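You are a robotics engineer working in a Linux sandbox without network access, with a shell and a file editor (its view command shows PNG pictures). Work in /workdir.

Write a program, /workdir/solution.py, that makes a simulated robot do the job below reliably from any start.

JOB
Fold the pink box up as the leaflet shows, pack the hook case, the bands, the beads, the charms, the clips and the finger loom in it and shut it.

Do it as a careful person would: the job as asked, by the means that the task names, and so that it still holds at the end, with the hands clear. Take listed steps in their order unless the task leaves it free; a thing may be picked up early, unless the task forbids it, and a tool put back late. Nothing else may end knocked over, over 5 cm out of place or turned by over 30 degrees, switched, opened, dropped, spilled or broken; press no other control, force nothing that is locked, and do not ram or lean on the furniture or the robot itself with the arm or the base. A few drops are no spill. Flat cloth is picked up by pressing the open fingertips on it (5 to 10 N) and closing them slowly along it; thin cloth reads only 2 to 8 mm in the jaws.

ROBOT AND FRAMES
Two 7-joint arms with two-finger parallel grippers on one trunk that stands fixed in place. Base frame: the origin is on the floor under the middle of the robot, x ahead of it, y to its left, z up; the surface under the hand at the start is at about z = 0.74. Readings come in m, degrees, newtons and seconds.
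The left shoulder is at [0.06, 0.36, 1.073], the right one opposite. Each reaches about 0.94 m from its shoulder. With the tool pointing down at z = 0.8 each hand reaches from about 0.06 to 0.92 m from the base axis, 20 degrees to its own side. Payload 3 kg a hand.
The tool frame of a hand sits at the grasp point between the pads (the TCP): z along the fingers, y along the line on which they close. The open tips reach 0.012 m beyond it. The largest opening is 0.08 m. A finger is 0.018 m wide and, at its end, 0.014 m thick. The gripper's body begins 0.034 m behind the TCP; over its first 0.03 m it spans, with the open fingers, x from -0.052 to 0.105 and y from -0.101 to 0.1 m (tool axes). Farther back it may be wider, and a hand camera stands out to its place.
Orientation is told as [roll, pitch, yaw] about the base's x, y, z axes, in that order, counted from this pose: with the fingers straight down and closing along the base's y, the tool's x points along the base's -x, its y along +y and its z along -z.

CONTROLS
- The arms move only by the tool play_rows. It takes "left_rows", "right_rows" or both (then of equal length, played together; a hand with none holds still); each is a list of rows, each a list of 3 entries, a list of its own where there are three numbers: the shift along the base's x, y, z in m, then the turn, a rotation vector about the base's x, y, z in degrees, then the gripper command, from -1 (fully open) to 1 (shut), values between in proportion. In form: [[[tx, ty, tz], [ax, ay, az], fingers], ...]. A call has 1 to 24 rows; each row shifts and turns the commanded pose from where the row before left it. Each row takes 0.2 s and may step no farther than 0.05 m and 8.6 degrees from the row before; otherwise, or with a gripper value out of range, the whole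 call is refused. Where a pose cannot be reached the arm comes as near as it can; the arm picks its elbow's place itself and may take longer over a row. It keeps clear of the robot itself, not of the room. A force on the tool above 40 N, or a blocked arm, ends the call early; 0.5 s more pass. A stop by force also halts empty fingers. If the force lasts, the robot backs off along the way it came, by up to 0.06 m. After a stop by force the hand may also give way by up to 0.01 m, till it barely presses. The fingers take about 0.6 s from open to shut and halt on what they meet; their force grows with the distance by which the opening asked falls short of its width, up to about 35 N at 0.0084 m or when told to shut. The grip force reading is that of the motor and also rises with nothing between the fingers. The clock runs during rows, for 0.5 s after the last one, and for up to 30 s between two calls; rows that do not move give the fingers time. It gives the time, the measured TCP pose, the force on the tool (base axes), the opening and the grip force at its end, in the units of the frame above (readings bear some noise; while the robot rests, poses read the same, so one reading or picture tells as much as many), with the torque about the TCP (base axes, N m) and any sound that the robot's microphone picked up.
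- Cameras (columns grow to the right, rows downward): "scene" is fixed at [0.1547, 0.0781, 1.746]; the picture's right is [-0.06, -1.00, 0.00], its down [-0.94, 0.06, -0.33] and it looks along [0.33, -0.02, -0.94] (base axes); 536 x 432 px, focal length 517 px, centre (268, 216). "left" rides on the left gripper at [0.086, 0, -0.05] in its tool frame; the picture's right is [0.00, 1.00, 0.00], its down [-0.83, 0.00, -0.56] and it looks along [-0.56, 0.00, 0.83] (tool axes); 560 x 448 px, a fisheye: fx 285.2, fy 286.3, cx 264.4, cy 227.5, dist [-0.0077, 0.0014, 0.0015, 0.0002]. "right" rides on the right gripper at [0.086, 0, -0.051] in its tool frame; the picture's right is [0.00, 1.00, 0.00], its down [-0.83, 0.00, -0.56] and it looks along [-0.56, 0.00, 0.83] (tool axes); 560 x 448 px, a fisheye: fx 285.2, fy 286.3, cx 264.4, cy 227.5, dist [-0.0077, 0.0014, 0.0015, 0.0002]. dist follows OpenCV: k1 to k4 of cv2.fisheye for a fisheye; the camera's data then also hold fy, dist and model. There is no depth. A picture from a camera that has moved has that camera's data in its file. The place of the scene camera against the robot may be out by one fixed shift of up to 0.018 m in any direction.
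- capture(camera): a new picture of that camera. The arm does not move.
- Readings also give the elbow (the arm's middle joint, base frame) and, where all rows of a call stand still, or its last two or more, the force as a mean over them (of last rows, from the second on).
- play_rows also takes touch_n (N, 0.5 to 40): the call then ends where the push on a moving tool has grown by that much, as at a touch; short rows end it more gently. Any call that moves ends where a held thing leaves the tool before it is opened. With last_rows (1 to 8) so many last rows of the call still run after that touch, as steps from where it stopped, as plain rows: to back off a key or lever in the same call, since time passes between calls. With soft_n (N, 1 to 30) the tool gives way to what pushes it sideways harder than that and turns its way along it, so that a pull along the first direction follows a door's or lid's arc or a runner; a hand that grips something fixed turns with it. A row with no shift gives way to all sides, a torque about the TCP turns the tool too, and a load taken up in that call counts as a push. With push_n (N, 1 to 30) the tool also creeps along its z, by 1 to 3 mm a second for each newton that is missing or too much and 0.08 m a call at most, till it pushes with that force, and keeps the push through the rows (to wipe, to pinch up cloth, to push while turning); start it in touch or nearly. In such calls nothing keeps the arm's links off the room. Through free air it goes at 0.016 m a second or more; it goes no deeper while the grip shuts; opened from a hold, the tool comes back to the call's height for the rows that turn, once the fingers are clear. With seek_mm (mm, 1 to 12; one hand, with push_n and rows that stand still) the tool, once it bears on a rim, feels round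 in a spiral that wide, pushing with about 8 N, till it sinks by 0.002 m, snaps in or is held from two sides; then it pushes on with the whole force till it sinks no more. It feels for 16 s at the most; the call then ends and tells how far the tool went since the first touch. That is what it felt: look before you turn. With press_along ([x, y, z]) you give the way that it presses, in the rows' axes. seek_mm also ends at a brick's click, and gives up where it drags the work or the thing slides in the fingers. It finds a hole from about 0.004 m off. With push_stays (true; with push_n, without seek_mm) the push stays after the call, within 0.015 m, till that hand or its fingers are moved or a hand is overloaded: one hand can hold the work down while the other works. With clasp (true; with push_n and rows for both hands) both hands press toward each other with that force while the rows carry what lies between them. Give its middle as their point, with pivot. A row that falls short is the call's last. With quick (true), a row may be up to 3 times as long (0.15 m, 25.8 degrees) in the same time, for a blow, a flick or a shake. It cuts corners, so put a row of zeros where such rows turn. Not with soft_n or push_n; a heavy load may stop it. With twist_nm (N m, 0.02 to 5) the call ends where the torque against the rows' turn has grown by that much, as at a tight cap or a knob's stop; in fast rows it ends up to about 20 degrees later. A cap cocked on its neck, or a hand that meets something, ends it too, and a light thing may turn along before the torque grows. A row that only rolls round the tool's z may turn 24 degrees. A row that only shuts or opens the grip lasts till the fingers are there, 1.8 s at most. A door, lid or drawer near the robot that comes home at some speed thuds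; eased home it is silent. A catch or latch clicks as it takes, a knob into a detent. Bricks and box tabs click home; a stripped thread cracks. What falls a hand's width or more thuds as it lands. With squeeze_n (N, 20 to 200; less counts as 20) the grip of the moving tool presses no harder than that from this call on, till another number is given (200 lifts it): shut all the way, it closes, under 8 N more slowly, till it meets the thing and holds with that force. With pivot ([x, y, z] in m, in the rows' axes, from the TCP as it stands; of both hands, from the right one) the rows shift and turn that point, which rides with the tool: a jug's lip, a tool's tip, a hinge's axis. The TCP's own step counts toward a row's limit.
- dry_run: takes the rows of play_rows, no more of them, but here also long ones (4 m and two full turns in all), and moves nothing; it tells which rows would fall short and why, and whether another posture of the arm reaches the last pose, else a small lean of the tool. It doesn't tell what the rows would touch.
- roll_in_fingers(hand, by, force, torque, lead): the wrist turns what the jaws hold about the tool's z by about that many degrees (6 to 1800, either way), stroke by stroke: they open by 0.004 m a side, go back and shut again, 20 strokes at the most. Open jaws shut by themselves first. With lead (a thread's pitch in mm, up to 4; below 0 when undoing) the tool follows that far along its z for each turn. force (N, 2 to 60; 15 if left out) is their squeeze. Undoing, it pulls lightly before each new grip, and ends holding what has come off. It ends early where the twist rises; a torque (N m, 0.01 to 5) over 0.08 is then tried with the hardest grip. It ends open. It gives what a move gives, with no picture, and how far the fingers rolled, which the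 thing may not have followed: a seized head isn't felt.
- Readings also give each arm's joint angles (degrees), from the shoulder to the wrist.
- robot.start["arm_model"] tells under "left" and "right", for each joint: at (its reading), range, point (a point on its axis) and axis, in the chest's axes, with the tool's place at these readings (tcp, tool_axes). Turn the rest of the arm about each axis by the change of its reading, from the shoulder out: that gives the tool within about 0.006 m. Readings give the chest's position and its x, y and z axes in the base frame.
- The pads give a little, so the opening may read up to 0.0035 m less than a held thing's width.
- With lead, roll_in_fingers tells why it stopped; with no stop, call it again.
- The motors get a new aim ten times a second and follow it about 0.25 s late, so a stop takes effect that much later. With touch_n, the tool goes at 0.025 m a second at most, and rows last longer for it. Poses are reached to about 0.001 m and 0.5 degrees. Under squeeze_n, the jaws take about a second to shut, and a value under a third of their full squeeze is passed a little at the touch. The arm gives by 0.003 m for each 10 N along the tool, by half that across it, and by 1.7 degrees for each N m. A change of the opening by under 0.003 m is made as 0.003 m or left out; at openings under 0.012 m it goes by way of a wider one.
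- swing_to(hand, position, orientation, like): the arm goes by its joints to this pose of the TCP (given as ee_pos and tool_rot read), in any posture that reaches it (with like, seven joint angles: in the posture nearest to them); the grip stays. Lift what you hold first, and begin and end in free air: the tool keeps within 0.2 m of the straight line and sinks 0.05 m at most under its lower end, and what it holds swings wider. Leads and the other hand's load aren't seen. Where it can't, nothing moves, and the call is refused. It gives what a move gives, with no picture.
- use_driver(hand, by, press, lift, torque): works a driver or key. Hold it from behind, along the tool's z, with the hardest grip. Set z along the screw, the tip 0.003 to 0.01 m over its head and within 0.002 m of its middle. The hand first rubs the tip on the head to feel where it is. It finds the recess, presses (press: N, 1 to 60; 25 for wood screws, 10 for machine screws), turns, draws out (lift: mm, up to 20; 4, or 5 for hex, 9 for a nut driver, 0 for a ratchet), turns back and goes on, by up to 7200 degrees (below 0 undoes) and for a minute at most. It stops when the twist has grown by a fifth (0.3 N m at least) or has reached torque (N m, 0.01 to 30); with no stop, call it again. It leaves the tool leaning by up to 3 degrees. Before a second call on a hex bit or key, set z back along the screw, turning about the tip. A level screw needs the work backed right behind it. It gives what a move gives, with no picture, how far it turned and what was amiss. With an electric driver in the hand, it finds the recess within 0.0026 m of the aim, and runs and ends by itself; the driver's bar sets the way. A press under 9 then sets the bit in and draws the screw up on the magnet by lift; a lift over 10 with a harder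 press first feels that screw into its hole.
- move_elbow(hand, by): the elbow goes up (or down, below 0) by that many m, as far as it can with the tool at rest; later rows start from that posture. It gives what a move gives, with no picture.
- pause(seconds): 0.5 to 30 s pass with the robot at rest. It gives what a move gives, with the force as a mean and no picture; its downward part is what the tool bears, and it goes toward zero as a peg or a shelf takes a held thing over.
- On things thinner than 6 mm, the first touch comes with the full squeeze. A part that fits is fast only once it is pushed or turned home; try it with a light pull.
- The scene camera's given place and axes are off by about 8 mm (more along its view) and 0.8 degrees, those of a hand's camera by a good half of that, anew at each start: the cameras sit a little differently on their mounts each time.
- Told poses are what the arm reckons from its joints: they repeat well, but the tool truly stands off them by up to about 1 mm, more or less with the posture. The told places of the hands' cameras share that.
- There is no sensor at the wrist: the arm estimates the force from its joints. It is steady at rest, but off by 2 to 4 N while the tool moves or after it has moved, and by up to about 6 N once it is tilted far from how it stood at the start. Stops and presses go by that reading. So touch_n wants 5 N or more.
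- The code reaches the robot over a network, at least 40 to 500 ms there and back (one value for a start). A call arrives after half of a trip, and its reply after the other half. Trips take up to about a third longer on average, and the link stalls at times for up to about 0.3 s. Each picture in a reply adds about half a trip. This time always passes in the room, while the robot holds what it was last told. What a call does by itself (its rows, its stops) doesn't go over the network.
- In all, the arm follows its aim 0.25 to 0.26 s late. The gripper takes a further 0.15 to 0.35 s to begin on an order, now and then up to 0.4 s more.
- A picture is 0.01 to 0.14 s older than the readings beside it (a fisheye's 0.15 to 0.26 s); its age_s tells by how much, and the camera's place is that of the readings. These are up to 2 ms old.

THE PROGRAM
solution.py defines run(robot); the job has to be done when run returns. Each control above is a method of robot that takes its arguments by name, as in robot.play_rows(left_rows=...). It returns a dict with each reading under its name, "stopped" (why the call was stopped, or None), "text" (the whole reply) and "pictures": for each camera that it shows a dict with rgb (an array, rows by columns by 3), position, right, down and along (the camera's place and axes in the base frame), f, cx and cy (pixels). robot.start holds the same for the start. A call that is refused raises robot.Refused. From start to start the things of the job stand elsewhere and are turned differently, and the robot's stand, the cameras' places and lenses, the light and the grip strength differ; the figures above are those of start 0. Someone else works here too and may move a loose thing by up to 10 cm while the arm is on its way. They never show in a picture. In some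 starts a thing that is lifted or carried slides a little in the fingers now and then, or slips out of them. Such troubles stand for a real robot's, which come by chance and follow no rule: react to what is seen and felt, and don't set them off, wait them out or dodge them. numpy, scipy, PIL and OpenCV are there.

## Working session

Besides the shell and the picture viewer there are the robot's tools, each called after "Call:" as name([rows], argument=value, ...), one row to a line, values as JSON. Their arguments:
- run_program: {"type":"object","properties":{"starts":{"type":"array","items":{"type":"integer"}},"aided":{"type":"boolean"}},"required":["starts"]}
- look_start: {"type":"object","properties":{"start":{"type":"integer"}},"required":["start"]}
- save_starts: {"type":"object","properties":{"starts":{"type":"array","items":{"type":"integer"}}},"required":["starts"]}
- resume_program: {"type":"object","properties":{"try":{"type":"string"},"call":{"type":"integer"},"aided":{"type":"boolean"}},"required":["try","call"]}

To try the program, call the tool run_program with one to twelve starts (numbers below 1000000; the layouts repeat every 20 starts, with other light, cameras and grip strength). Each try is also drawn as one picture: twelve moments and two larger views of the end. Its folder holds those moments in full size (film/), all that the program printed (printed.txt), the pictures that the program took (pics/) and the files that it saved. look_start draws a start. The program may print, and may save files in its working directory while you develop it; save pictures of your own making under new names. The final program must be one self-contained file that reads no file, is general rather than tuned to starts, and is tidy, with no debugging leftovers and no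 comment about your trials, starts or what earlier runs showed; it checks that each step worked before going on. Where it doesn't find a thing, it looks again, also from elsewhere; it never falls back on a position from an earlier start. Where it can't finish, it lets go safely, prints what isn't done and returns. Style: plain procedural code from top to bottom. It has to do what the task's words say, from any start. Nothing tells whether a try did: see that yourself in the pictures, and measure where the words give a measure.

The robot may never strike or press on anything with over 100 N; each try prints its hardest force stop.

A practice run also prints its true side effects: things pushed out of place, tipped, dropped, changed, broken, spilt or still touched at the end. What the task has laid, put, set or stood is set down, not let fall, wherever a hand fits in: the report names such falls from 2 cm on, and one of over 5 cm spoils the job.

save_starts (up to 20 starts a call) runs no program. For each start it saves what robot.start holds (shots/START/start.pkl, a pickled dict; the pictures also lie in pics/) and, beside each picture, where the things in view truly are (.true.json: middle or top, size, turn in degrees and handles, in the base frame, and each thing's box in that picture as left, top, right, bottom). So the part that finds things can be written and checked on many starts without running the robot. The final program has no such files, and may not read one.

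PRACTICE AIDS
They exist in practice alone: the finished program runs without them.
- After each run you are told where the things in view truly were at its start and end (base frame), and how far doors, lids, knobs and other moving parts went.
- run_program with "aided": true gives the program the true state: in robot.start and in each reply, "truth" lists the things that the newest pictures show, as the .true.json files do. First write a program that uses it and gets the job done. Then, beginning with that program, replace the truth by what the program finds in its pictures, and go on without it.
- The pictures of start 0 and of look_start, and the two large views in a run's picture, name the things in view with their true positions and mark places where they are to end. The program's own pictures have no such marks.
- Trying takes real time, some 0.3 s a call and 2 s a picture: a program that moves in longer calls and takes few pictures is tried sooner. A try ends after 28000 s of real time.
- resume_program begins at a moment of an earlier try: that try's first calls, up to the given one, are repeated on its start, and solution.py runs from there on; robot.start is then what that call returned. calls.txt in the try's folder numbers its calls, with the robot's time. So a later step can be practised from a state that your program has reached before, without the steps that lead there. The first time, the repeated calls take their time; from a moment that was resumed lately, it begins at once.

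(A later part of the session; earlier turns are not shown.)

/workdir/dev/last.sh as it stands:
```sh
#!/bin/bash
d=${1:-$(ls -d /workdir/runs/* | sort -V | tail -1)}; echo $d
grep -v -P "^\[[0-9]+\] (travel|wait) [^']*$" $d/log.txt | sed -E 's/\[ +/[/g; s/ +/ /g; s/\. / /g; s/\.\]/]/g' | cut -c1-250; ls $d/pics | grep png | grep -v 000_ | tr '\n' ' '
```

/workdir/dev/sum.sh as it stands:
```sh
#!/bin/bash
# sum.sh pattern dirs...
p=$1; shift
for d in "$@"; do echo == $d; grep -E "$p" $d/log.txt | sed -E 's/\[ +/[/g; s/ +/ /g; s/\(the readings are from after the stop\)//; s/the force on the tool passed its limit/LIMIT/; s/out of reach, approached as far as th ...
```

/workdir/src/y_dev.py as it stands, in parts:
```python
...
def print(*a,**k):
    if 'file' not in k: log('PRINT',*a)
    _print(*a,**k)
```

Call:
run_program(starts=[210,211,212,213,216,217,224], aided=true)

```text
start 210: the program ran to its end; ended at 832 s after 463 calls; force stops 0; side effects: none; picture: runs/076_start210/film.png
truly, at the start (base frame, m): pink box middle [0.379, 0.131, 0.741], turned -22.0 degrees; hook case middle [0.408, -0.239, 0.748], turned 3.0 degrees; pink box inside top [0.38, 0.133, 0.743], turned -22.0 degrees; bands middle [0.507, 0.479, 0.75], turned -88.0 degrees; beads middle [0.299, 0.435, 0.75], turned -51.0 degrees; charms middle [0.383, 0.415, 0.75], turned 42.0 degrees; clips middle [0.629, -0.169, 0.748], turned 21.0 degrees; finger loom middle [0.57, -0.072, 0.751], turned 67.0 degrees; pink box left lid wing middle [0.363, 0.341, 0.741], turned to 0.0 degrees (shut 90.0, open 0.0); pink box lid middle [0.45, 0.302, 0.741], turned to -0.0 degrees (shut 90.0, open 0.0); pink box lid flap middle [0.482, 0.382, 0.741], turned to 0.0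 degrees (shut 90.0, open 0.0); pink box left back ear middle [0.318, 0.259, 0.741], turned to 0.0 degrees (shut 90.0, open 0.0); pink box back wall middle [0.415, 0.219, 0.741], turned to -0.0 degrees (shut 90.0, open 0.0); pink box right lid wing middle [0.538, 0.269, 0.741], turned to 0.0 degrees (shut 90.0, open 0.0); pink box right back ear middle [0.512, 0.179, 0.741], turned to 0.0 degrees (shut 90.0, open 0.0); pink box right front ear middle [0.439, 0.001, 0.741], turned to -0.0 degrees (shut 90.0, open 0.0)
truly, at the end (base frame, m): pink box middle [0.441, -0.116, 0.741], turned 0.0 degrees; pink box inside top [0.441, -0.114, 0.743], turned 0.0 degrees; pink box wall top middle [0.441, -0.184, 0.789], turned to 88.3 degrees (shut 90.0, open 0.0); pink box front wall middle [0.441, -0.188, 0.765], turned to 89.4 degrees (shut 90.0, open 0.0); pink box inner wall middle [0.441, -0.181, 0.766], turned to 90.9 degrees (shut 90.0, open 0.0); pink box lid flap middle [0.441, -0.176, 0.766], turned to 85.8 degrees (shut 90.0, open 0.0); pink box lid middle [0.441, -0.109, 0.787], turned to 93.9 degrees (shut 90.0, open 0.0); pink box right side middle [0.523, -0.116, 0.765], turned to 89.4 degrees (shut 90.0, open 0.0); pink box right lid wing middle [0.518, -0.112, 0.769], turned to 91.5 degrees (shut 90.0, open 0.0); pink box left side middle [0.359, -0.115, 0.765], turned to 89.4 degrees (shut 90.0, open 0.0); pink box left lid wing middle [0.364, -0.111, 0.769], turned to 88.5 degrees (shut 90.0, open 0.0); pink box back wall middle [0.441, -0.043, 0.765], turned to 87.4 degrees (shut 90.0, open 0.0); pink box left back ear middle [0.386, -0.047, 0.765], turned to 89.5 degrees (shut 90.0, open 0.0); leaflet middle [0.768, 0.105, 0.873], turned -90.0 degrees
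truly, parts that move: pink box left lid wing turns from 90 (shut) to 0 (open) degrees: 0 at the start, 0 to 156.5 on the way, 88.5 at the end; pink box lid turns from 90 (shut) to 0 (open) degrees: -0 at the start, -0.1 to 93.9 on the way, 93.9 at the end; pink box lid flap turns from 90 (shut) to 0 (open) degrees: 0 at the start, 0 to 101.7 on the way, 85.8 at the end; pink box left back ear turns from 90 (shut) to 0 (open) degrees: 0 at the start, -27.6 to 162.4 on the way, 89.5 at the end; pink box back wall turns from 90 (shut) to 0 (open) degrees: -0 at the start, -0.2 to 90.6 on the way, 87.4 at the end; pink box right lid wing turns from 90 (shut) to 0 (open) degrees: 0 at the start, 0 to 162.6 on the way, 91.5 at the end; pink box right back ear turns from 90 (shut) to 0 (open) degrees: 0 at the start, -20.5 to 159.2 on the way, 89.5 at the end; pink box right front ear turns from 90 (shut) to 0 (open) degrees: -0 at the start, -20.1 to 146.7 on the way, 89.6 at the end
The box is folded, packed and shut.

start 211: the program ran to its end; ended at 177 s after 112 calls; force stops 2, the hardest at 40 N; side effects: none; picture: runs/076_start211/film.png
truly, at the start (base frame, m): pink box middle [0.469, 0.062, 0.741], turned 3.0 degrees; hook case middle [0.543, -0.232, 0.748], turned 6.0 degrees; pink box inside top [0.469, 0.064, 0.743], turned 3.0 degrees; bands middle [0.449, 0.45, 0.75], turned -4.0 degrees; beads middle [0.518, 0.435, 0.75], turned -13.0 degrees; charms middle [0.607, 0.283, 0.75], turned -148.0 degrees; clips middle [0.537, -0.327, 0.748], turned -137.0 degrees; finger loom middle [0.454, -0.431, 0.751], turned 179.0 degrees; pink box right lid wing middle [0.554, 0.255, 0.741], turned to 0.0 degrees (shut 90.0, open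 0.0); pink box right back ear middle [0.569, 0.162, 0.741], turned to 0.0 degrees (shut 90.0, open 0.0); pink box lid middle [0.46, 0.247, 0.741], turned to -0.0 degrees (shut 90.0, open 0.0); pink box back wall middle [0.464, 0.157, 0.741], turned to -0.0 degrees (shut 90.0, open 0.0); pink box lid flap middle [0.455, 0.332, 0.741], turned to 0.0 degrees (shut 90.0, open 0.0); pink box right side middle [0.574, 0.068, 0.741], turned to -0.0 degrees (shut 90.0, open 0.0); pink box left lid wing middle [0.365, 0.245, 0.741], turned to 0.0 degrees (shut 90.0, open 0.0); pink box right front ear middle [0.579, -0.03, 0.741], turned to -0.0 degrees (shut 90.0, open 0.0)
truly, at the end (base frame, m): pink box middle [0.441, -0.026, 0.741], turned 0.0 degrees; hook case middle [0.641, -0.3, 0.748], turned 0.0 degrees; pink box inside top [0.441, -0.024, 0.743], turned 0.0 degrees; bands middle [0.449, 0.45, 0.75], turned -4.0 degrees; beads middle [0.518, 0.435, 0.75], turned -13.0 degrees; charms middle [0.62, 0.381, 0.75], turned -148.0 degrees; clips middle [0.537, -0.327, 0.748], turned -137.0 degrees; finger loom middle [0.454, -0.431, 0.751], turned 179.0 degrees; pink box lid flap middle [0.443, 0.245, 0.742], turned to 0.5 degrees (shut 90.0, open 0.0); pink box inner wall middle [0.44, -0.174, 0.742], turned to 0.1 degrees (shut 90.0, open 0.0); pink box lid middle [0.442, 0.159, 0.741], turned to -0.0 degrees (shut 90.0, open 0.0); pink box wall top middle [0.44, -0.148, 0.742], turned to -0.0 degrees (shut 90.0, open 0.0); pink box right lid wing middle [0.537, 0.162, 0.742], turned to 0.3 degrees (shut 90.0, open 0.0); pink box left lid wing middle [0.348, 0.163, 0.742], turned to 0.2 degrees (shut 90.0, open 0.0); pink box right front ear middle [0.537, -0.124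, 0.76], turned to 0.1 degrees (shut 90.0, open 0.0); pink box front wall middle [0.441, -0.121, 0.742], turned to 0.0 degrees (shut 90.0, open 0.0)
truly, parts that move: pink box right lid wing turns from 90 (shut) to 0 (open) degrees: 0 at the start, 0 to 0.4 on the way, 0.3 at the end; pink box right back ear turns from 90 (shut) to 0 (open) degrees: 0 at the start, 0 to 0 on the way, 0 at the end; pink box lid turns from 90 (shut) to 0 (open) degrees: -0 at the start, -0 to -0 on the way, -0 at the end; pink box back wall turns from 90 (shut) to 0 (open) degrees: -0 at the start, -0 to 0.1 on the way, 0 at the end; pink box lid flap turns from 90 (shut) to 0 (open) degrees: 0 at the start, 0 to 0.5 on the way, 0.5 at the end; pink box right side turns from 90 (shut) to 0 (open) degrees: -0 at the start, -0 to 103.4 on the way, 50.7 at the end; pink box left lid wing turns from 90 (shut) to 0 (open) degrees: 0 at the start, 0 to 0.2 on the way, 0.2 at the end; pink box right front ear turns from 90 (shut) to 0 (open) degrees: -0 at the start, -0 to 0.1 on the way, 0.1 at the end
Trying again: a hand ran into something.
Stopped: a hand ran into something. Not done: raising the sides, folding the ears, rolling the front wall, folding the wings and the flap, packing, shutting the lid.

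start 212: the program ran to its end; ended at 685 s after 389 calls; force stops 0; side effects: none; picture: runs/076_start212/film.png
truly, at the start (base frame, m): pink box middle [0.508, 0.004, 0.741], turned -17.0 degrees; hook case middle [0.713, -0.298, 0.748], turned 46.0 degrees; pink box inside top [0.508, 0.005, 0.743], turned -17.0 degrees; bands middle [0.755, 0.349, 0.75], turned 77.0 degrees; beads middle [0.466, 0.424, 0.75], turned -154.0 degrees; charms middle [0.544, 0.371, 0.75], turned 101.0 degrees; clips middle [0.599, -0.288, 0.748], turned 88.0 degrees; finger loom middle [0.506, -0.229, 0.751], turned -167.0 degrees; pink box wall top middle [0.473, -0.113, 0.741], turned to -0.0 degrees (shut 90.0, open 0.0); pink box inner wall middle [0.465, -0.139, 0.741], turned to 0.0 degrees (shut 90.0, open 0.0); pink box front wall middle [0.48, -0.088, 0.741], turned to -0.0 degrees (shut 90.0, open 0.0); pink box lid flap middle [0.585, 0.263, 0.741], turned to 0.0 degrees (shut 90.0, open 0.0); pink box left lid wing middle [0.471, 0.211, 0.741], turned to 0.0 degrees (shut 90.0, open 0.0); pink box right front ear middle [0.58, -0.12, 0.741], turned to -0.0 degrees (shut 90.0, open 0.0); pink box lid middle [0.561, 0.181, 0.741], turned to -0.0 degrees (shut 90.0, open 0.0); pink box left front ear middle [0.379, -0.06, 0.741], turned to -0.0 degrees (shut 90.0, open 0.0)
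truly, at the end (base frame, m): pink box middle [0.538, -0.117, 0.741], turned 0.0 degrees; pink box inside top [0.538, -0.115, 0.743], turned 0.0 degrees; pink box wall top middle [0.538, -0.185, 0.789], turned to 88.1 degrees (shut 90.0, open 0.0); pink box front wall middle [0.538, -0.188, 0.765], turned to 89.4 degrees (shut 90.0, open 0.0); pink box inner wall middle [0.538, -0.181, 0.766], turned to 91.0 degrees (shut 90.0, open 0.0); pink box lid flap middle [0.538, -0.177, 0.766], turned to 85.8 degrees (shut 90.0, open 0.0); pink box left side middle [0.456, -0.116, 0.765], turned to 89.4 degrees (shut 90.0, open 0.0); pink box left lid wing middle [0.463, -0.112, 0.769], turned to 97.5 degrees (shut 90.0, open 0.0); pink box lid middle [0.538, -0.109, 0.787], turned to 93.9 degrees (shut 90.0, open 0.0); pink box right side middle [0.62, -0.117, 0.765], turned to 89.4 degrees (shut 90.0, open 0.0); pink box left back ear middle [0.483, -0.048, 0.765], turned to 89.5 degrees (shut 90.0, open 0.0); pink box back wall middle [0.538, -0.044, 0.765], turned to 87.4 degrees (shut 90.0, open 0.0)
truly, parts that move: pink box wall top turns from 90 (shut) to 0 (open) degrees: -0 at the start, -0.3 to 97.5 on the way, 88.1 at the end; pink box inner wall turns from 90 (shut) to 0 (open) degrees: 0 at the start, 0 to 106.6 on the way, 91 at the end; pink box front wall turns from 90 (shut) to 0 (open) degrees: -0 at the start, -0 to 91.7 on the way, 89.4 at the end; pink box lid flap turns from 90 (shut) to 0 (open) degrees: 0 at the start, 0 to 102.5 on the way, 85.8 at the end; pink box left lid wing turns from 90 (shut) to 0 (open) degrees: 0 at the start, 0 to 172 on the way, 97.5 at the end; pink box right front ear turns from 90 (shut) to 0 (open) degrees: -0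 at the start, -18.5 to 145.8 on the way, 89.6 at the end; pink box lid turns from 90 (shut) to 0 (open) degrees: -0 at the start, -0 to 93.9 on the way, 93.9 at the end; pink box left front ear turns from 90 (shut) to 0 (open) degrees: -0 at the start, -21 to 146.1 on the way, 89.6 at the end
The box is folded, packed and shut.

start 213: the program ran to its end; ended at 157 s after 86 calls; force stops 1, the hardest at 40 N; side effects: none; picture: runs/076_start213/film.png
truly, at the start (base frame, m): pink box middle [0.454, 0.003, 0.741], turned -6.0 degrees; hook case middle [0.366, -0.397, 0.748], turned -105.0 degrees; pink box inside top [0.455, 0.004, 0.743], turned -6.0 degrees; bands middle [0.482, 0.34, 0.75], turned 52.0 degrees; beads middle [0.611, 0.271, 0.75], turned 169.0 degrees; charms middle [0.682, 0.299, 0.75], turned 8.0 degrees; clips middle [0.546, -0.229, 0.748], turned -97.0 degrees; finger loom middle [0.451, -0.35, 0.751], turned 93.0 degrees; pink box right lid wing middle [0.569, 0.18, 0.741], turned to 0.0 degrees (shut 90.0, open 0.0); pink box lid middle [0.474, 0.187, 0.741], turned to -0.0 degrees (shut 90.0, open 0.0); pink box lid flap middle [0.484, 0.272, 0.741], turned to 0.0 degrees (shut 90.0, open 0.0); pink box right back ear middle [0.569, 0.086, 0.741], turned to 0.0 degrees (shut 90.0, open 0.0); pink box back wall middle [0.465, 0.098, 0.741], turned to -0.0 degrees (shut 90.0, open 0.0); leaflet middle [0.783, -0.061, 0.873], turned -106.0 degrees; pink box left lid wing middle [0.38, 0.2, 0.741], turned to 0.0 degrees (shut 90.0, open 0.0); pink box right front ear middle [0.548, -0.105, 0.741], turned to -0.0 degrees (shut 90.0, open 0.0)
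truly, at the end (base frame, m): pink box middle [0.439, -0.03, 0.742], turned -2.0 degrees; hook case middle [0.366, -0.397, 0.748], turned -105.0 degrees; pink box inside top [0.439, -0.028, 0.743], turned -2.0 degrees; bands middle [0.482, 0.34, 0.75], turned 52.0 degrees; beads middle [0.611, 0.271, 0.75], turned 169.0 degrees; charms middle [0.682, 0.299, 0.75], turned 8.0 degrees; clips middle [0.541, -0.32, 0.748], turned -98.0 degrees; finger loom middle [0.451, -0.35, 0.751], turned 93.0 degrees; pink box lid flap middle [0.446, 0.241, 0.742], turned to 0.1 degrees (shut 90.0, open 0.0); pink box inner wall middle [0.435, -0.178, 0.742], turned to 0.1 degrees (shut 90.0, open 0.0); pink box lid middle [0.444, 0.156, 0.742], turned to 0.0 degrees (shut 90.0, open 0.0); pink box wall top middle [0.436, -0.152, 0.742], turned to 0.1 degrees (shut 90.0, open 0.0); pink box right lid wing middle [0.539, 0.156, 0.742], turned to 0.2 degrees (shut 90.0, open 0.0); pink box left lid wing middle [0.349, 0.161, 0.742], turned to 0.1 degrees (shut 90.0, open 0.0); pink box right front ear middle [0.532, -0.13, 0.76], turned to 0.0 degrees (shut 90.0, open 0.0); pink box front wall middle [0.436, -0.125, 0.742], turned to 0.0 degrees (shut 90.0, open 0.0)
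truly, parts that move: pink box right lid wing turns from 90 (shut) to 0 (open) degrees: 0 at the start, 0 to 0.2 on the way, 0.2 at the end; pink box lid turns from 90 (shut) to 0 (open) degrees: -0 at the start, -0 to -0 on the way, 0 at the end; pink box lid flap turns from 90 (shut) to 0 (open) degrees: 0 at the start, 0 to 0.1 on the way, 0.1 at the end; pink box right back ear turns from 90 (shut) to 0 (open) degrees: 0 at the start, 0 to 0 on the way, 0 at the end; pink box back wall turns from 90 (shut) to 0 (open) degrees: -0 at the start, -0 to 0.1 on the way, -0 at the end; pink box left lid wing turns from 90 (shut) to 0 (open) degrees: 0 at the start, 0 to 0.1 on the way, 0.1 at the end; pink box right front ear turns from 90 (shut) to 0 (open) degrees: -0 at the start, -0 to -0 on the way, 0 at the end; pink box left back ear turns from 90 (shut) to 0 (open) degrees: 0 at the start, 0 to 0.1 on the way, 0.1 at the end
Stopped: a hand ran into something. Not done: raising the sides, folding the ears, rolling the front wall, folding the wings and the flap, packing, shutting the lid.

start 216: the program ran to its end; ended at 733 s after 426 calls; force stops 1, the hardest at 40 N; side effects: none; picture: runs/076_start216/film.png
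truly, at the start (base frame, m): pink box middle [0.405, -0.016, 0.741], turned 18.0 degrees; hook case middle [0.463, -0.296, 0.748], turned 59.0 degrees; pink box inside top [0.405, -0.015, 0.743], turned 18.0 degrees; bands middle [0.323, 0.355, 0.75], turned 44.0 degrees; beads middle [0.513, 0.381, 0.75], turned 28.0 degrees; charms middle [0.395, 0.431, 0.75], turned 53.0 degrees; clips middle [0.541, -0.209, 0.748], turned 124.0 degrees; finger loom middle [0.371, -0.287, 0.751], turned 32.0 degrees; pink box right front ear middle [0.536, -0.076, 0.741], turned to -0.0 degrees (shut 90.0, open 0.0); pink box inner wall middle [0.452, -0.157, 0.741], turned to -0.0 degrees (shut 90.0, open 0.0); pink box wall top middle [0.444, -0.132, 0.741], turned to -0.0 degrees (shut 90.0, open 0.0); leaflet middle [0.752, 0.091, 0.873], turned -91.0 degrees; pink box front wall middle [0.435, -0.107, 0.741], turned to -0.0 degrees (shut 90.0, open 0.0); pink box right lid wing middle [0.436, 0.192, 0.741], turned to 0.0 degrees (shut 90.0, open 0.0); pink box right side middle [0.505, 0.017, 0.741], turned to -0.0 degrees (shut 90.0, open 0.0); pink box right back ear middle [0.475, 0.107, 0.741], turned to 0.0 degrees (shut 90.0, open 0.0)
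truly, at the end (base frame, m): pink box middle [0.442, -0.114, 0.741], turned -1.0 degrees; pink box inside top [0.442, -0.112, 0.743], turned -1.0 degrees; pink box wall top middle [0.442, -0.182, 0.789], turned to 89.0 degrees (shut 90.0, open 0.0); pink box front wall middle [0.442, -0.186, 0.765], turned to 89.4 degrees (shut 90.0, open 0.0); pink box lid flap middle [0.442, -0.174, 0.77], turned to 87.1 degrees (shut 90.0, open 0.0); pink box lid middle [0.442, -0.107, 0.789], turned to 92.4 degrees (shut 90.0, open 0.0); pink box right lid wing middle [0.52, -0.11, 0.771], turned to 89.5 degrees (shut 90.0, open 0.0); pink box right side middle [0.524, -0.115, 0.765], turned to 89.2 degrees (shut 90.0, open 0.0); pink box left lid wing middle [0.365, -0.109, 0.771], turned to 89.3 degrees (shut 90.0, open 0.0); pink box left side middle [0.361, -0.113, 0.765], turned to 89.2 degrees (shut 90.0, open 0.0); pink box back wall middle [0.443, -0.041, 0.765], turned to 87.3 degrees (shut 90.0, open 0.0); pink box left back ear middle [0.388, -0.045, 0.765], turned to 89.4 degrees (shut 90.0, open 0.0); leaflet middle [0.752, 0.091, 0.873], turned -91.0 degrees
truly, parts that move: pink box right front ear turns from 90 (shut) to 0 (open) degrees: -0 at the start, -18.4 to 145.9 on the way, 89.6 at the end; pink box inner wall turns from 90 (shut) to 0 (open) degrees: -0 at the start, -0 to 107.9 on the way, 90.1 at the end; pink box wall top turns from 90 (shut) to 0 (open) degrees: -0 at the start, -0.2 to 98.4 on the way, 89 at the end; pink box front wall turns from 90 (shut) to 0 (open) degrees: -0 at the start, -0 to 90.8 on the way, 89.4 at the end; pink box right lid wing turns from 90 (shut) to 0 (open) degrees: 0 at the start, 0 to 159.8 on the way, 89.5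 at the end; pink box right side turns from 90 (shut) to 0 (open) degrees: -0 at the start, -0 to 144.6 on the way, 89.2 at the end; pink box right back ear turns from 90 (shut) to 0 (open) degrees: 0 at the start, -18.7 to 161.1 on the way, 89.4 at the end; pink box lid turns from 90 (shut) to 0 (open) degrees: -0 at the start, -0 to 92.4 on the way, 92.4 at the end
Trying again: a hand ran into something.
The box is folded, packed and shut.

start 217: the program ran to its end; ended at 801 s after 394 calls; force stops 0; side effects: none; picture: runs/076_start217/film.png
truly, at the start (base frame, m): pink box middle [0.506, -0.051, 0.741], turned 1.0 degrees; hook case middle [0.416, -0.245, 0.748], turned -31.0 degrees; pink box inside top [0.506, -0.05, 0.743], turned 1.0 degrees; bands middle [0.405, 0.286, 0.75], turned -38.0 degrees; beads middle [0.635, 0.332, 0.75], turned 157.0 degrees; charms middle [0.474, 0.391, 0.75], turned -139.0 degrees; clips middle [0.627, -0.274, 0.748], turned 3.0 degrees; finger loom middle [0.441, -0.333, 0.751], turned -52.0 degrees; pink box inner wall middle [0.509, -0.2, 0.741], turned to 0.0 degrees (shut 90.0, open 0.0); pink box wall top middle [0.509, -0.173, 0.741], turned to -0.0 degrees (shut 90.0, open 0.0); pink box front wall middle [0.508, -0.147, 0.741], turned to -0.0 degrees (shut 90.0, open 0.0); pink box right front ear middle [0.613, -0.146, 0.741], turned to -0.0 degrees (shut 90.0, open 0.0); pink box left front ear middle [0.403, -0.151, 0.741], turned to -0.0 degrees (shut 90.0, open 0.0); pink box right side middle [0.611, -0.049, 0.741], turned to -0.0 degrees (shut 90.0, open 0.0); leaflet middle [0.792, -0.066, 0.873], turned -82.0 degrees; pink box right lid wing middle [0.597, 0.139,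 0.741], turned to 0.0 degrees (shut 90.0, open 0.0)
truly, at the end (base frame, m): pink box middle [0.488, -0.115, 0.741], turned 0.0 degrees; pink box inside top [0.488, -0.113, 0.743], turned 0.0 degrees; pink box wall top middle [0.488, -0.183, 0.789], turned to 88.3 degrees (shut 90.0, open 0.0); pink box front wall middle [0.488, -0.187, 0.765], turned to 89.4 degrees (shut 90.0, open 0.0); pink box inner wall middle [0.488, -0.179, 0.766], turned to 90.8 degrees (shut 90.0, open 0.0); pink box lid flap middle [0.488, -0.175, 0.768], turned to 86.5 degrees (shut 90.0, open 0.0); pink box lid middle [0.488, -0.108, 0.788], turned to 93.1 degrees (shut 90.0, open 0.0); pink box left side middle [0.406, -0.115, 0.765], turned to 89.3 degrees (shut 90.0, open 0.0); pink box left lid wing middle [0.412, -0.11, 0.77], turned to 93.8 degrees (shut 90.0, open 0.0); pink box right lid wing middle [0.564, -0.11, 0.77], turned to 90.7 degrees (shut 90.0, open 0.0); pink box right side middle [0.569, -0.115, 0.765], turned to 89.3 degrees (shut 90.0, open 0.0); pink box left back ear middle [0.432, -0.046, 0.765], turned to 89.4 degrees (shut 90.0, open 0.0); pink box back wall middle [0.488, -0.042, 0.765], turned to 87.4 degrees (shut 90.0, open 0.0)
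truly, parts that move: pink box inner wall turns from 90 (shut) to 0 (open) degrees: 0 at the start, 0 to 109 on the way, 90.8 at the end; pink box wall top turns from 90 (shut) to 0 (open) degrees: -0 at the start, -0.2 to 98 on the way, 88.3 at the end; pink box front wall turns from 90 (shut) to 0 (open) degrees: -0 at the start, -0 to 91 on the way, 89.4 at the end; pink box right front ear turns from 90 (shut) to 0 (open) degrees: -0 at the start, -23.8 to 146.5 on the way, 89.6 at the end; pink box left front ear turns from 90 (shut) to 0 (open) degrees: -0 at the start, -27.8 to 149.3 on the way, 89.6 at the end; pink box right side turns from 90 (shut) to 0 (open) degrees: -0 at the start, -0 to 146.7 on the way, 89.3 at the end; pink box right lid wing turns from 90 (shut) to 0 (open) degrees: 0 at the start, 0 to 159.5 on the way, 90.7 at the end; pink box lid flap turns from 90 (shut) to 0 (open) degrees: 0 at the start, 0 to 104.2 on the way, 86.5 at the end
The box is folded, packed and shut.

start 224: the program ran to its end; ended at 233 s after 146 calls; force stops 0; side effects: none; picture: runs/076_start224/film.png
truly, at the start (base frame, m): pink box middle [0.613, -0.043, 0.741], turned 1.0 degrees; hook case middle [0.611, -0.378, 0.748], turned -31.0 degrees; pink box inside top [0.613, -0.041, 0.743], turned 1.0 degrees; bands middle [0.606, 0.394, 0.75], turned 0.0 degrees; beads middle [0.71, 0.258, 0.75], turned -158.0 degrees; charms middle [0.503, 0.26, 0.75], turned -152.0 degrees; clips middle [0.519, -0.261, 0.748], turned -126.0 degrees; finger loom middle [0.516, -0.342, 0.751], turned -174.0 degrees; pink box inner wall middle [0.617, -0.192, 0.741], turned to 0.0 degrees (shut 90.0, open 0.0); pink box wall top middle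 [0.616, -0.165, 0.741], turned to -0.0 degrees (shut 90.0, open 0.0); pink box front wall middle [0.616, -0.138, 0.741], turned to -0.0 degrees (shut 90.0, open 0.0); pink box left front ear middle [0.511, -0.143, 0.741], turned to -0.0 degrees (shut 90.0, open 0.0); pink box right front ear middle [0.721, -0.138, 0.741], turned to -0.0 degrees (shut 90.0, open 0.0); pink box left side middle [0.508, -0.046, 0.741], turned to -0.0 degrees (shut 90.0, open 0.0); pink box lid flap middle [0.607, 0.227, 0.741], turned to 0.0 degrees (shut 90.0, open 0.0); leaflet middle [0.868, -0.095, 0.873], turned -96.0 degrees
truly, at the end (base frame, m): pink box middle [0.613, -0.043, 0.741], turned 1.0 degrees; hook case middle [0.611, -0.378, 0.748], turned -31.0 degrees; pink box inside top [0.613, -0.041, 0.743], turned 1.0 degrees; bands middle [0.606, 0.394, 0.75], turned 0.0 degrees; beads middle [0.7, 0.339, 0.75], turned -158.0 degrees; charms middle [0.499, 0.359, 0.75], turned -152.0 degrees; clips middle [0.518, -0.248, 0.748], turned -125.0 degrees; finger loom middle [0.516, -0.342, 0.751], turned -174.0 degrees; pink box lid flap middle [0.607, 0.227, 0.741], turned to 0.0 degrees (shut 90.0, open 0.0); pink box left front ear middle [0.511, -0.143, 0.741], turned to -0.0 degrees (shut 90.0, open 0.0); pink box left lid wing middle [0.514, 0.143, 0.741], turned to 0.0 degrees (shut 90.0, open 0.0); pink box inner wall middle [0.617, -0.192, 0.741], turned to 0.0 degrees (shut 90.0, open 0.0); pink box wall top middle [0.616, -0.165, 0.741], turned to -0.0 degrees (shut 90.0, open 0.0); pink box lid middle [0.609, 0.142, 0.741], turned to -0.0 degrees (shut 90.0, open 0.0); pink box front wall middle [0.616, -0.138, 0.741], turned to -0.0 degrees (shut 90.0, open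 0.0); pink box left back ear middle [0.506, 0.049, 0.741], turned to 0.0 degrees (shut 90.0, open 0.0)
truly, parts that move: pink box inner wall turns from 90 (shut) to 0 (open) degrees: 0 at the start, 0 to 0 on the way, 0 at the end; pink box wall top turns from 90 (shut) to 0 (open) degrees: -0 at the start, -0 to -0 on the way, -0 at the end; pink box front wall turns from 90 (shut) to 0 (open) degrees: -0 at the start, -0 to -0 on the way, -0 at the end; pink box left front ear turns from 90 (shut) to 0 (open) degrees: -0 at the start, -0 to -0 on the way, -0 at the end; pink box right front ear turns from 90 (shut) to 0 (open) degrees: -0 at the start, -0 to -0 on the way, -0 at the end; pink box left side turns from 90 (shut) to 0 (open) degrees: -0 at the start, -0 to -0 on the way, -0 at the end; pink box lid flap turns from 90 (shut) to 0 (open) degrees: 0 at the start, 0 to 0 on the way, 0 at the end; pink box left lid wing turns from 90 (shut) to 0 (open) degrees: 0 at the start, 0 to 0 on the way, 0 at the end
Stopped: the table round the blank cannot be cleared. Not done: laying the blank straight, raising the sides, folding the ears, rolling the front wall, folding the wings and the flap, packing, shutting the lid.
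```

```bash
cd /workdir; dev/sum.sh "PLACE|PRINT|END|MOVED|TILT|SHIFTED|passed its limit|out of reach" runs/076_*
```

```text
== runs/076_start210
PLACE [430 -35 0] edge 236.0 leaflet [674. -102. 674. 318.] mirror 1
PRINT The box is folded, packed and shut.
END t=832 fasi=89 nesi=89 fafrea=90 nefrea=90 fabaea=90 nebaea=90 frwa=89 wato=88 inwa=91 bawa=87 li=94 fawi=92 newi=88 fl=86
== runs/076_start211
PLACE [436. -35. 0.] edge 286.0 leaflet [662.5 -120.6 799.2 276.6] mirror 1
[52] slide_blank<attempt l[25.6 150.9 3.7] F[2 -4 -2] g0 f[19.7 -127.8 3.7] F[-2 1 5] g0 ['stopped in row 4 (left hand): LIMIT at 40 N 
[110] travel<pictures f[38.3 -0.6 7.1] F[0 -1 1] g69 l[-130.4 -0.1 35.6] F[0 -2 1] g20 ['stopped in row 2 (right hand): LIMIT at 40 N 
PRINT Stopped: a hand ran into something. Not done: raising the sides, folding the ears, rolling the front wall, folding the wings and the flap, packing, shutting the lid.
END t=177 fasi=51 nesi=51 fafrea=0 nefrea=0 fabaea=0 nebaea=0 frwa=0 wato=-0 inwa=0 bawa=0 li=-0 fawi=0 newi=0 fl=0
== runs/076_start212
PLACE [536. -35. 0.] edge 386.0 leaflet [780.2 -223.9 794.8 195.9] mirror 1
PRINT The box is folded, packed and shut.
END t=685 fasi=89 nesi=89 fafrea=90 nefrea=90 fabaea=90 nebaea=90 frwa=89 wato=88 inwa=91 bawa=87 li=94 fawi=92 newi=98 fl=86
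== runs/076_start213
PLACE [436. -35. 0.] edge 286.0 leaflet [637.8 -237.9 753.6 165.9] mirror 1
[84] travel<pictures f[38.1 0. 6.4] F[-1 1 0] g70 l[-130.2 -0.6 34.4] F[-2 0 1] g20 ['stopped in row 2 (right hand): LIMIT at 40 N 
PRINT Stopped: a hand ran into something. Not done: raising the sides, folding the ears, rolling the front wall, folding the wings and the flap, packing, shutting the lid.
END t=157 fasi=52 nesi=52 fafrea=0 nefrea=0 fabaea=0 nebaea=0 frwa=0 wato=0 inwa=0 bawa=-0 li=0 fawi=0 newi=0 fl=0
== runs/076_start216
PLACE [432. -35. 0.] edge 282.0 leaflet [655.9 -120. 663.2 300. ] mirror 1
[64] slide_blank<attempt l[39.8 166.1 3.2] F[-1 -2 -2] g0 f[29. -111.3 3.8] F[1 -1 1] g0 ['stopped in row 4 (left hand): LIMIT at 40 N 
PRINT The box is folded, packed and shut.
END t=733 fasi=89 nesi=89 fafrea=90 nefrea=90 fabaea=89 nebaea=89 frwa=89 wato=89 inwa=90 bawa=87 li=92 fawi=90 newi=89 fl=87
== runs/076_start217
PLACE [484. -35. 0.] edge 334.0 leaflet [732.8 -290. 674.3 126. ] mirror 1
PRINT The box is folded, packed and shut.
END t=800 fasi=89 nesi=89 fafrea=90 nefrea=90 fabaea=89 nebaea=89 frwa=89 wato=88 inwa=91 bawa=87 li=93 fawi=91 newi=94 fl=86
== runs/076_start224
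PLACE [549. -35. 0.] edge 434.0 leaflet [755.2 -292.8 799.1 124.8] mirror 1
PRINT Stopped: the table round the blank cannot be cleared. Not done: laying the blank straight, raising the sides, folding the ears, rolling the front wall, folding the wings and the flap, packing, shutting th
END t=232 fasi=-0 nesi=-0 fafrea=-0 nefrea=-0 fabaea=0 nebaea=0 frwa=-0 wato=-0 inwa=0 bawa=-0 li=-0 fawi=0 newi=0 fl=0
```

```bash
cd /workdir; f(){ sed -E 's/\[ +/[/g; s/ +/ /g; s/\(the readings are from after the stop\)//; s/; the commanded pose[^]]*//' | cut -c1-220; }; grep -E "^\[(7[0-9]|8[0-6])\]" runs/076_start213/log.txt | f; grep -n "" runs/076_start213/calls.txt | sed -n '82,86p' | cut -c1-600; python3 - <<'E'
import json
for run,ns in (('076_start213',range(80,86)),('076_start211',[*range(49,54),*range(107,112)]),('076_start216',range(61,66)),('072_start201',range(48,53))):
    print(run)
    for l in open(f'runs/{run}/joints.txt'):
        r=json.loads(l)
        if r['n'] in ns: print(r['n'],round(r['time'],1),'L',r['left_joint angles'],'R',r['right_joint angles'])
E
```

```text
[70] travel<hold_down f[33.5 -0.7 13.3] F[-2 1 -1] g70 |[1 -1 1] 0 0
[71] hold_down<pin_beside f[34.4 -1.1 6.4] F[-5 -3 18] g70 |[0 0 1] 0 0
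[72] hold_down<pin_beside f[34.4 -1. 6.4] F[-4 -3 23] g70 |[0 0 1] 0 0
[73] travel<catch_edge l[-145.6 -1.5 26.4] F[-1 0 0] g20 |[0 0 1] 0 0
[74] travel<catch_edge l[-145.2 -1.4 6.8] F[-2 0 0] g20 |[0 0 1] 0 0
[75] catch_edge<raise_edge l[-145.7 -1.8 1.6] F[-3 2 5] g19 |[0 0 1] 0 0
[76] catch_edge<raise_edge l[-145.7 -1.8 1.5] F[-3 2 5] g20 |[0 0 1] 0 0
[77] catch_edge<raise_edge l[-137.8 -2.5 1.6] F[-11 1 5] g19 |[0 0 1] 0 0
[78] catch_edge<raise_edge l[-136.5 -2.6 1.8] F[-14 2 6] g19 |[1 0 1] 0 0
[79] catch_edge<raise_edge l[-135. -2.2 5.5] F[-11 0 0] g20 |[3 1 1] 0 0
[80] catch_edge<raise_edge l[-134. -2.2 8.3] F[-14 0 -1] g20 nesi=7 |[3 1 1] 0 0
[81] catch_edge<raise_edge l[-129.9 -0.7 8.7] F[-16 1 0] g20 nesi=15 |[5 1 1] -1 0
[82] raise_edge<start_side l[-77. -0.3 37.3] F[-5 1 2] g20 nesi=104 |[5 1 1] -1 0
[83] ease_off<start_side l[-129.5 0.1 33.7] F[-2 1 0] g20 nesi=52 |[4 1 1] -1 0
[84] travel<pictures f[38.1 0. 6.4] F[-1 1 0] g70 l[-130.2 -0.6 34.4] F[-2 0 1] g20 ['stopped in row 2 (right hand): the force on the tool passed its limit at 40 N ] nesi=52 |[3 0 1] -1 0
[85] travel<retire f[22.5 -339.5 170.2] F[-1 1 -1] g60 l[5.3 400.1 170.8] F[-1 0 0] g60 |[3 0 2] -1 0
82:82 149.8 s play_rows
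83:83 152.0 s play_rows
84:84 153.0 s play_rows
85:85 156.9 s play_rows
86:86 157.2 s capture
076_start213
80 143.6 L [-20.4, 70.1, 67.8, 131.8, -78.2, 59.7, 105.7] R [-25.9, 71.1, 64.1, 111.0, -56.6, 65.9, 68.4]
81 146.8 L [-18.6, 65.0, 67.1, 136.2, -92.1, 58.1, 112.5] R [-25.9, 71.0, 64.1, 110.9, -56.6, 65.7, 68.6]
82 149.8 L [-19.5, 59.6, 69.3, 135.2, -96.3, 60.1, 114.2] R [-25.9, 71.0, 64.1, 111.0, -56.6, 65.7, 68.6]
83 152.0 L [-23.4, 76.7, 75.8, 140.8, -105.9, 77.6, 118.6] R [-26.0, 71.0, 64.1, 111.1, -56.6, 65.7, 68.6]
84 153.0 L [-23.3, 76.4, 75.9, 140.8, -105.6, 77.4, 118.6] R [-25.9, 70.8, 64.1, 111.1, -56.3, 65.7, 68.5]
85 156.9 L [-100.6, 79.8, 98.9, 150.1, -77.4, 85.5, 49.7] R [-104.4, 59.0, 99.2, 151.3, -66.6, 67.2, 44.8]
076_start211
49 75.2 L [-61.6, 64.9, 67.0, 136.8, -87.6, 56.7, 27.7] R [-30.9, 70.0, 65.4, 119.2, -83.1, 59.4, 33.9]
50 76.9 L [-60.9, 65.2, 65.9, 136.4, -88.4, 56.1, 27.9] R [-30.9, 70.0, 65.4, 119.2, -83.1, 59.4, 33.9]
51 77.8 L [-60.9, 65.2, 65.9, 136.4, -88.4, 56.1, 28.0] R [-30.9, 70.0, 65.4, 119.2, -83.1, 59.4, 33.9]
52 79.2 L [-58.7, 66.0, 66.3, 136.1, -88.7, 56.9, 29.6] R [-34.0, 68.3, 65.0, 122.8, -83.7, 57.4, 34.7]
53 80.2 L [-59.8, 64.7, 68.4, 136.9, -86.7, 57.4, 29.0] R [-34.9, 66.9, 66.5, 123.7, -82.1, 58.0, 34.2]
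107 167.5 L [-20.0, 67.2, 68.0, 136.5, -93.7, 60.3, 113.7] R [-24.8, 71.3, 64.0, 109.5, -56.1, 66.7, 67.1]
108 170.4 L [-20.9, 61.6, 70.5, 135.6, -97.6, 62.4, 115.0] R [-24.8, 71.3, 64.0, 109.5, -56.0, 66.7, 67.1]
109 172.4 L [-24.7, 80.8, 76.9, 141.2, -108.0, 81.4, 118.5] R [-24.9, 71.3, 64.0, 109.6, -56.0, 66.7, 67.1]
110 173.3 L [-24.7, 80.5, 77.0, 141.2, -107.7, 81.4, 118.6] R [-25.0, 71.4, 64.2, 109.7, -56.1, 66.9, 67.3]
111 176.9 L [-100.9, 79.5, 98.7, 150.2, -77.2, 85.0, 49.9] R [-104.2, 58.9, 99.1, 151.3, -66.8, 67.2, 44.8]
076_start216
61 90.7 L [-45.2, 58.3, 63.9, 138.3, -84.7, 50.3, 43.7] R [-50.0, 71.3, 68.4, 134.3, -90.8, 61.7, 31.1]
62 92.3 L [-44.8, 59.2, 63.3, 137.9, -85.9, 50.4, 44.2] R [-50.0, 71.3, 68.4, 134.3, -90.8, 61.7, 31.0]
63 93.1 L [-44.8, 59.2, 63.3, 137.9, -85.9, 50.5, 44.1] R [-50.0, 71.3, 68.4, 134.3, -90.8, 61.7, 31.0]
64 94.4 L [-44.3, 59.8, 63.1, 136.1, -84.8, 50.7, 39.5] R [-50.7, 71.6, 68.6, 134.8, -91.6, 62.0, 34.2]
65 95.4 L [-45.7, 58.2, 65.3, 137.1, -82.6, 51.1, 38.6] R [-51.6, 70.3, 70.5, 135.6, -89.6, 62.5, 33.7]
072_start201
48 90.2 L [-60.1, 64.8, 66.9, 137.5, -88.1, 56.0, 47.0] R [-27.6, 75.9, 66.6, 105.4, -81.5, 64.2, 7.6]
49 92.1 L [-59.5, 65.0, 65.9, 137.2, -88.8, 55.6, 47.4] R [-27.6, 75.9, 66.6, 105.3, -81.5, 64.1, 7.6]
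50 93.2 L [-59.5, 65.0, 65.9, 137.2, -88.8, 55.6, 47.4] R [-27.6, 75.9, 66.6, 105.3, -81.5, 64.1, 7.6]
51 96.5 L [-42.9, 72.1, 66.5, 118.6, -84.0, 61.3, 26.5] R [-41.5, 70.4, 65.2, 117.3, -82.2, 59.4, 23.2]
52 97.9 L [-43.9, 70.7, 68.0, 119.4, -82.4, 61.9, 26.1] R [-42.3, 69.0, 66.6, 118.2, -80.7, 60.0, 22.9]
```

```bash
cd /workdir; dev/last.sh runs/076_start224 | grep -v -E "cap " | cut -c1-170 | head -70
```

```text
runs/076_start224
[0] STEP 0 t=0
[1] swing_elbow_out<survey |[193 -43 1] 1 0
[2] swing_elbow_out<survey |[193 -43 1] 1 0
[3] travel<pictures l[0.4 169.7 229.8] F[2 -1 0] g80 f[0.4 -170.4 229.6] F[0 0 -1] g80 |[193 -43 1] 1 0
[6] travel<pictures l[0.1 198.9 249 ] F[1 -1 0] g80 f[0.2 -199.6 249.1] F[0 -1 1] g80 |[193 -43 1] 1 0
[9] travel<pictures l[-20.8 419.1 249.2] F[2 0 0] g80 f[-20.4 -419.9 249.5] F[-2 -1 0] g80 |[193 -43 1] 1 0
[12] travel<pictures l[49.2 419.2 229.5] F[0 0 -1] g80 f[49.9 -419.8 229.5] F[0 -1 0] g80 |[193 -43 1] 1 0
PLACE [549 -35 0] edge 434.0 leaflet [755.2 -292.8 799.1 124.8] mirror 1
[14] STEP 1 t=22
[15] travel<retire f[-99.1 -334.8 169.2] F[-2 0 0] g60 |[64 -8 1] 1 0
[16] travel<pictures l[160.3 294.1 114.3] F[-1 0 1] g63 |[64 -8 1] 1 0
[17] THING beads err [0.4 1.8] 0 floor 0
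[18] close_on<attempt l[160.5 293.6 28.4] F[1 1 1] g63 |[64 -8 1] 1 0
[19] close_on<attempt l[160.6 294 3.3] F[2 0 0] g63 |[64 -8 1] 1 0
[20] grip<close_on l[160.7 294.2 3.5] F[2 0 0] g43 |[64 -8 1] 1 0
INHAND beads 0 8482
[22] travel<lift_to l[150.3 373.9 66.7] F[2 0 0] g43 |[64 -8 1] 1 0
INHAND beads 0 8502
[24] lower<attempt l[150.2 373.8 30 ] F[2 0 0] g43 |[64 -8 1] 1 0
[25] lower<attempt l[150.6 374.4 3.9] F[2 -1 0] g43 |[64 -8 1] 1 0
[26] grip<release l[150.6 374.4 4 ] F[2 -1 0] g50 |[64 -8 1] 1 0
[27] release<carry l[150.3 374.8 29.7] F[1 1 -2] g50 |[64 -8 1] 1 0
[28] travel<pictures l[-46.2 294.4 114.5] F[2 1 -1] g63 |[64 -8 1] 1 0
[29] THING charms err [0.8 0.2] 0 floor 0
[30] close_on<attempt l[-45.6 294.7 28.9] F[0 -1 2] g63 |[64 -8 1] 1 0
[31] close_on<attempt l[-45.9 294.8 4.4] F[1 -1 1] g63 |[64 -8 1] 1 0
[32] grip<close_on l[-46 294.8 4.5] F[1 -1 1] g42 |[64 -8 1] 1 0
INHAND charms 0 6209
[34] travel<lift_to l[-50.5 394.5 67.4] F[1 -2 1] g42 |[64 -8 1] 1 0
INHAND charms 0 6769
[36] lower<attempt l[-50.1 394.6 30.5] F[2 -1 1] g42 |[64 -8 1] 1 0
[37] lower<attempt l[-49.9 394.3 4.5] F[1 0 2] g42 |[64 -8 1] 1 0
[38] grip<release l[-49.8 394.3 4.5] F[1 0 2] g49 |[64 -8 1] 1 0
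[39] release<carry l[-50 394.7 30 ] F[2 0 -1] g49 |[64 -8 1] 1 0
[40] travel<retire l[-100 404.3 169.6] F[1 -1 -2] g60 |[64 -8 1] 1 0
[41] travel<pictures f[-30.3 -225.2 113.8] F[-1 0 0] g56 |[64 -8 1] 1 0
[42] THING clips err [0.8 0.5] 0 floor 0
[43] close_on<attempt f[-29.4 -225.3 28.6] F[-2 -1 0] g56 |[64 -8 1] 1 0
[44] close_on<attempt f[-30 -224.8 3.9] F[0 -1 1] g56 |[64 -8 1] 1 0
[45] grip<close_on f[-29.9 -225.1 4.1] F[0 -1 1] g35 |[64 -8 1] 1 0
INHAND clips 4 -1387
[47] travel<lift_to f[90.2 -265.2 67.4] F[-1 -1 0] g35 |[64 -8 1] 1 0
INHAND clips 30 -1580
[49] travel<lift_to f[-29.5 -225 67.4] F[-1 -1 0] g35 |[64 -8 1] 1 0
[50] lower<carry f[-29.7 -224.6 29.9] F[-1 0 1] g35 |[64 -8 1] 1 0
[51] lower<carry f[-29.4 -225.1 4 ] F[-1 -1 0] g35 |[64 -8 1] 1 0
[52] grip<release f[-29.3 -225.3 3.9] F[-1 -1 0] g42 |[64 -8 1] 1 0
[53] release<carry f[-29.1 -225.2 30.2] F[0 0 0] g42 |[64 -8 1] 1 0
[54] travel<pictures f[-29 -225.1 114.5] F[-1 0 1] g56 |[64 -8 1] 1 0
[55] THING clips err [1.2 1.2] 0 floor 0
[56] close_on<attempt f[-29.3 -223.4 28.6] F[-1 -1 0] g56 |[64 -8 1] 1 0
[57] close_on<attempt f[-29.1 -223.3 3.8] F[0 0 0] g56 |[64 -8 1] 1 0
[58] grip<close_on f[-29.1 -223.5 3.9] F[0 0 0] g35 |[64 -8 1] 1 0
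INHAND clips 4 -1239
[60] travel<lift_to f[90.1 -264.5 67.1] F[-1 1 0] g35 |[64 -8 1] 1 0
INHAND clips 30 -1594
[62] travel<lift_to f[-29.4 -223.5 67.5] F[0 -1 0] g35 |[64 -8 1] 1 0
[63] lower<carry f[-29.3 -223.4 29.5] F[-1 0 1] g35 |[64 -8 1] 1 0
[64] lower<carry f[-29.2 -223.2 4.7] F[0 -1 0] g35 |[64 -8 1] 1 0
[65] grip<release f[-29.3 -223.3 4.2] F[0 -1 0] g42 |[64 -8 1] 1 0
[66] release<carry f[-29.1 -223.5 29.7] F[-1 0 0] g42 |[64 -8 1] 1 0
[67] travel<pictures f[-29.2 -223.4 114.5] F[-1 -1 0] g56 |[64 -8 1] 1 0
[68] THING clips err [1.3 0.7] 0 floor 0
[69] close_on<attempt f[-29.1 -221 28.4] F[0 0 0] g56 |[64 -8 1] 1 0
[70] close_on<attempt f[-29.1 -221.6 3.6] F[0 -1 0] g56 |[64 -8 1] 1 0
[71] grip<close_on f[-29 -221.7 3.7] F[0 -1 0] g35 |[64 -8 1] 1 0
INHAND clips 4 -931
[73] travel<lift_to f[90.6 -265 67.2] F[0 0 1] g35 |[64 -8 1] 1 0
INHAND clips 30 -1617
```

```bash
cd /workdir; ls runs/076_start224/pics | grep png | tr '\n' ' ' | cut -c1-600; grep -h INHAND runs/07[26]*/log.txt | awk '{n=$2; v=$NF; if(!(n in mn)||v<mn[n])mn[n]=v; if(v>mx[n])mx[n]=v} END{for(n in mn)print n,mn[n],mx[n]}'; grep -h "INHAND clips" runs/0{66,68,72,76}*/log.txt | awk '{printf "%s/%s ",$3,$4}'; cat dev/mont.py dev/v.py
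```

```text
000_left.png 000_right.png 000_scene.png 005_left.png 006_right.png 009_left.png 010_right.png 012_left.png 013_right.png 016_left.png 017_right.png 021_left.png 026_left.png 029_left.png 036_left.png 041_left.png 044_left.png 053_right.png 058_right.png 060_right.png 069_right.png 074_right.png 077_right.png 085_right.png 090_right.png 093_right.png 101_right.png 106_right.png 108_right.png 117_right.png 121_right.png 124_right.png 132_right.png 136_right.png 139_right.png 147_right.png 151_right.png 153_right.png 161_right.png 166_right.png 168_right.png 176_scene.png 
finger 4734 8165
beads 5999 11882
bands 4835 8902
clips -1617 3223
hook 6405 14652
charms 5176 7965
[/73.2 [/73. [/71.7 [/71. [/73.3 [/68.9 [/98.7 [/96.8 [/63.8 [/68.2 [/70.8 [/71. [/72.3 [/70.1 [/67.1 [/71.7 [/72.8 [/69. [/65.6 2/1859 2/2458 4/2424 4/2260 2/2029 2/2274 2/1635 2/2066 2/2426 2/2647 6/-620 4/2163 2/1009 2/2102 6/613 4/2252 2/2900 2/2936 2/2986 2/3223 4/-769 4/-367 4/1532 4/1408 6/314 4/2404 4/413 4/2010 4/-1387 30/-1580 4/-1239 30/-1594 4/-931 30/-1617 4/-843 30/-1592 6/-1250 30/-1583 4/-1174 30/-1605 4/-945 30/-1606 4/-1251 30/-1575 import sys,glob
from PIL import Image
import numpy as np
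d=sys.argv[1]; pat=sys.argv[2]; crop=[int(v) for v in sys.argv[3].split(',')] if len(sys.argv)>3 else None; sc=float(sys.argv[4]) if len(sys.argv)>4 else 1; cols=int(sys.argv[5]) if len(sys.argv)>5 else 3
fs=[f for f in sorted(glob.glob(f'{d}/{pat}.png')) if '/000_' not in f]
ims=[Image.open(f).convert('RGB') for f in fs]
if crop: ims=[i.crop(crop) for i in ims]
ims=[i.resize((int(i.width*sc),int(i.height*sc)),Image.LANCZOS) for i in ims]
w=max(i.width for i in ims);h=max(i.height for i in ims); cols=min(cols,len(ims)); rows=-(-len(ims)//cols)
o=Image.new('RGB',(w*cols,h*rows))
for k,i in enumerate(ims): o.paste(i,(k%cols*w,k//cols*h))
o.save('/workdir/view/m.png'); print([f.split('/')[-1] for f in fs])
import sys,glob,json,os,pickle
import numpy as np
from PIL import Image
src=''.join(open(f).read() for f in sorted(glob.glob('/workdir/src/[a-x]_*.py')))
exec(compile(src,'src','exec'))
S['mount']={'left':np.zeros(6),'right':np.zeros(6)}
def loadview(f):
    c=json.load(open(f[:-4]+'.json')); c['rgb']=np.array(Image.open(f).convert('RGB')); v=prepare(c,'left' if 'left' in f else 'right'); v['file']=f; v['raw']=c['rgb']; return v
def runviews(d,lo=1,hi=10**9):
    return [loadview(f) for f in sorted(glob.glob(f'/workdir/runs/{d}/pics/*.png'),key=lambda f:int(os.path.basename(f).split('_')[0])) if 'scene' not in f and lo<=int(os.path.basename(f).split('_')[0])<=hi]
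def truth(s):
    T={}
    for c in ('scene','left','right'):
        for t in json.load(open(f'/workdir/shots/{s%20}/pics/000_{c}.true.json'))['things']: T[t['name']]=t
    return T
def truepose(s):
    T=truth(s); b=T['pink box']; c=np.array(b['centre'][:2])*1000
    P=[];Q=[]
    for n,q in (('lid flap',251.6),('lid',118.4),('back wall',71.6),('front wall',-71.6),('wall top',-118.8),('inner wall',-125.7)):
        if 'pink box '+n in T: P.append(np.array(T['pink box '+n]['pivot'][:2])*1000); Q.append(q)
    P.append(c);Q.append(0); A=np.c_[np.ones(len(Q)),Q]; k=np.linalg.lstsq(A,np.array(P),rcond=None)[0]
    return np.array([*k[0],np.degrees(np.arctan2(-k[1][0],k[1][1]))])
S.update(angles={},things={},packed=[]); set_frame(420,0,0,1)
def seen(pose,angles,share,moved): print('   seen',pose,round(share,2),{n:round(angles[n]) for n in moved})
def loadstate(d,n):
    st=json.load(open(f'/workdir/runs/{d}/state{n}.json'))['S']
    S.update(mount={k:np.array(v) for k,v in st['mount'].items()},things={k:np.array(v) for k,v in st['things'].items()},angles=st['angles'],packed=st['packed'],edge=st['edge'],**{k:np.array(st[k]) for k in ('pose','place','leaflet')}); set_frame(*S['pose'],st['mirror'])
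```

```bash
cd /workdir; for r in runs/0{66,68,72,76}_*; do n=$(grep -B1 -m1 "INHAND clips" $r/log.txt | head -1); [ -n "$n" ] && echo $r $(grep "INHAND clips" $r/log.txt | head -2| awk '{printf "%s/%s ",$3,$4}'); done; python3 dev/mont.py runs/076_start224 "0[56][380]_right" 130,120,400,400 1.5 3
```

```text
runs/066_start0 [/73.2 [/73.
runs/066_start14 [/71.7 [/71.
runs/066_start19 [/73.3
runs/066_start6 [/68.9
runs/066_start8 [/98.7 [/96.8
runs/068_start102 [/63.8
runs/068_start106 [/68.2 [/70.8
runs/068_start115 [/71. [/72.3
runs/068_start118 [/70.1 [/67.1
runs/068_start119 [/71.7 [/72.8
runs/068_start128 [/69. [/65.6
runs/072_start201 2/1859 2/2458
runs/072_start203 4/2424 4/2260
runs/072_start204 2/1635 2/2066
runs/072_start205 6/-620 4/2163
runs/072_start209 2/1009 2/2102
runs/076_start210 2/2900 2/2936
runs/076_start212 2/2986 2/3223
runs/076_start213 4/-769 4/-367
runs/076_start216 4/1532 4/1408
runs/076_start217 4/413 4/2010
runs/076_start224 4/-1387 30/-1580Traceback (most recent call last):
  File "/workdir/dev/mont.py", line 9, in <module>
    w=max(i.width for i in ims);h=max(i.height for i in ims); cols=min(cols,len(ims)); rows=-(-len(ims)//cols)
ValueError: max() iterable argument is empty
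```

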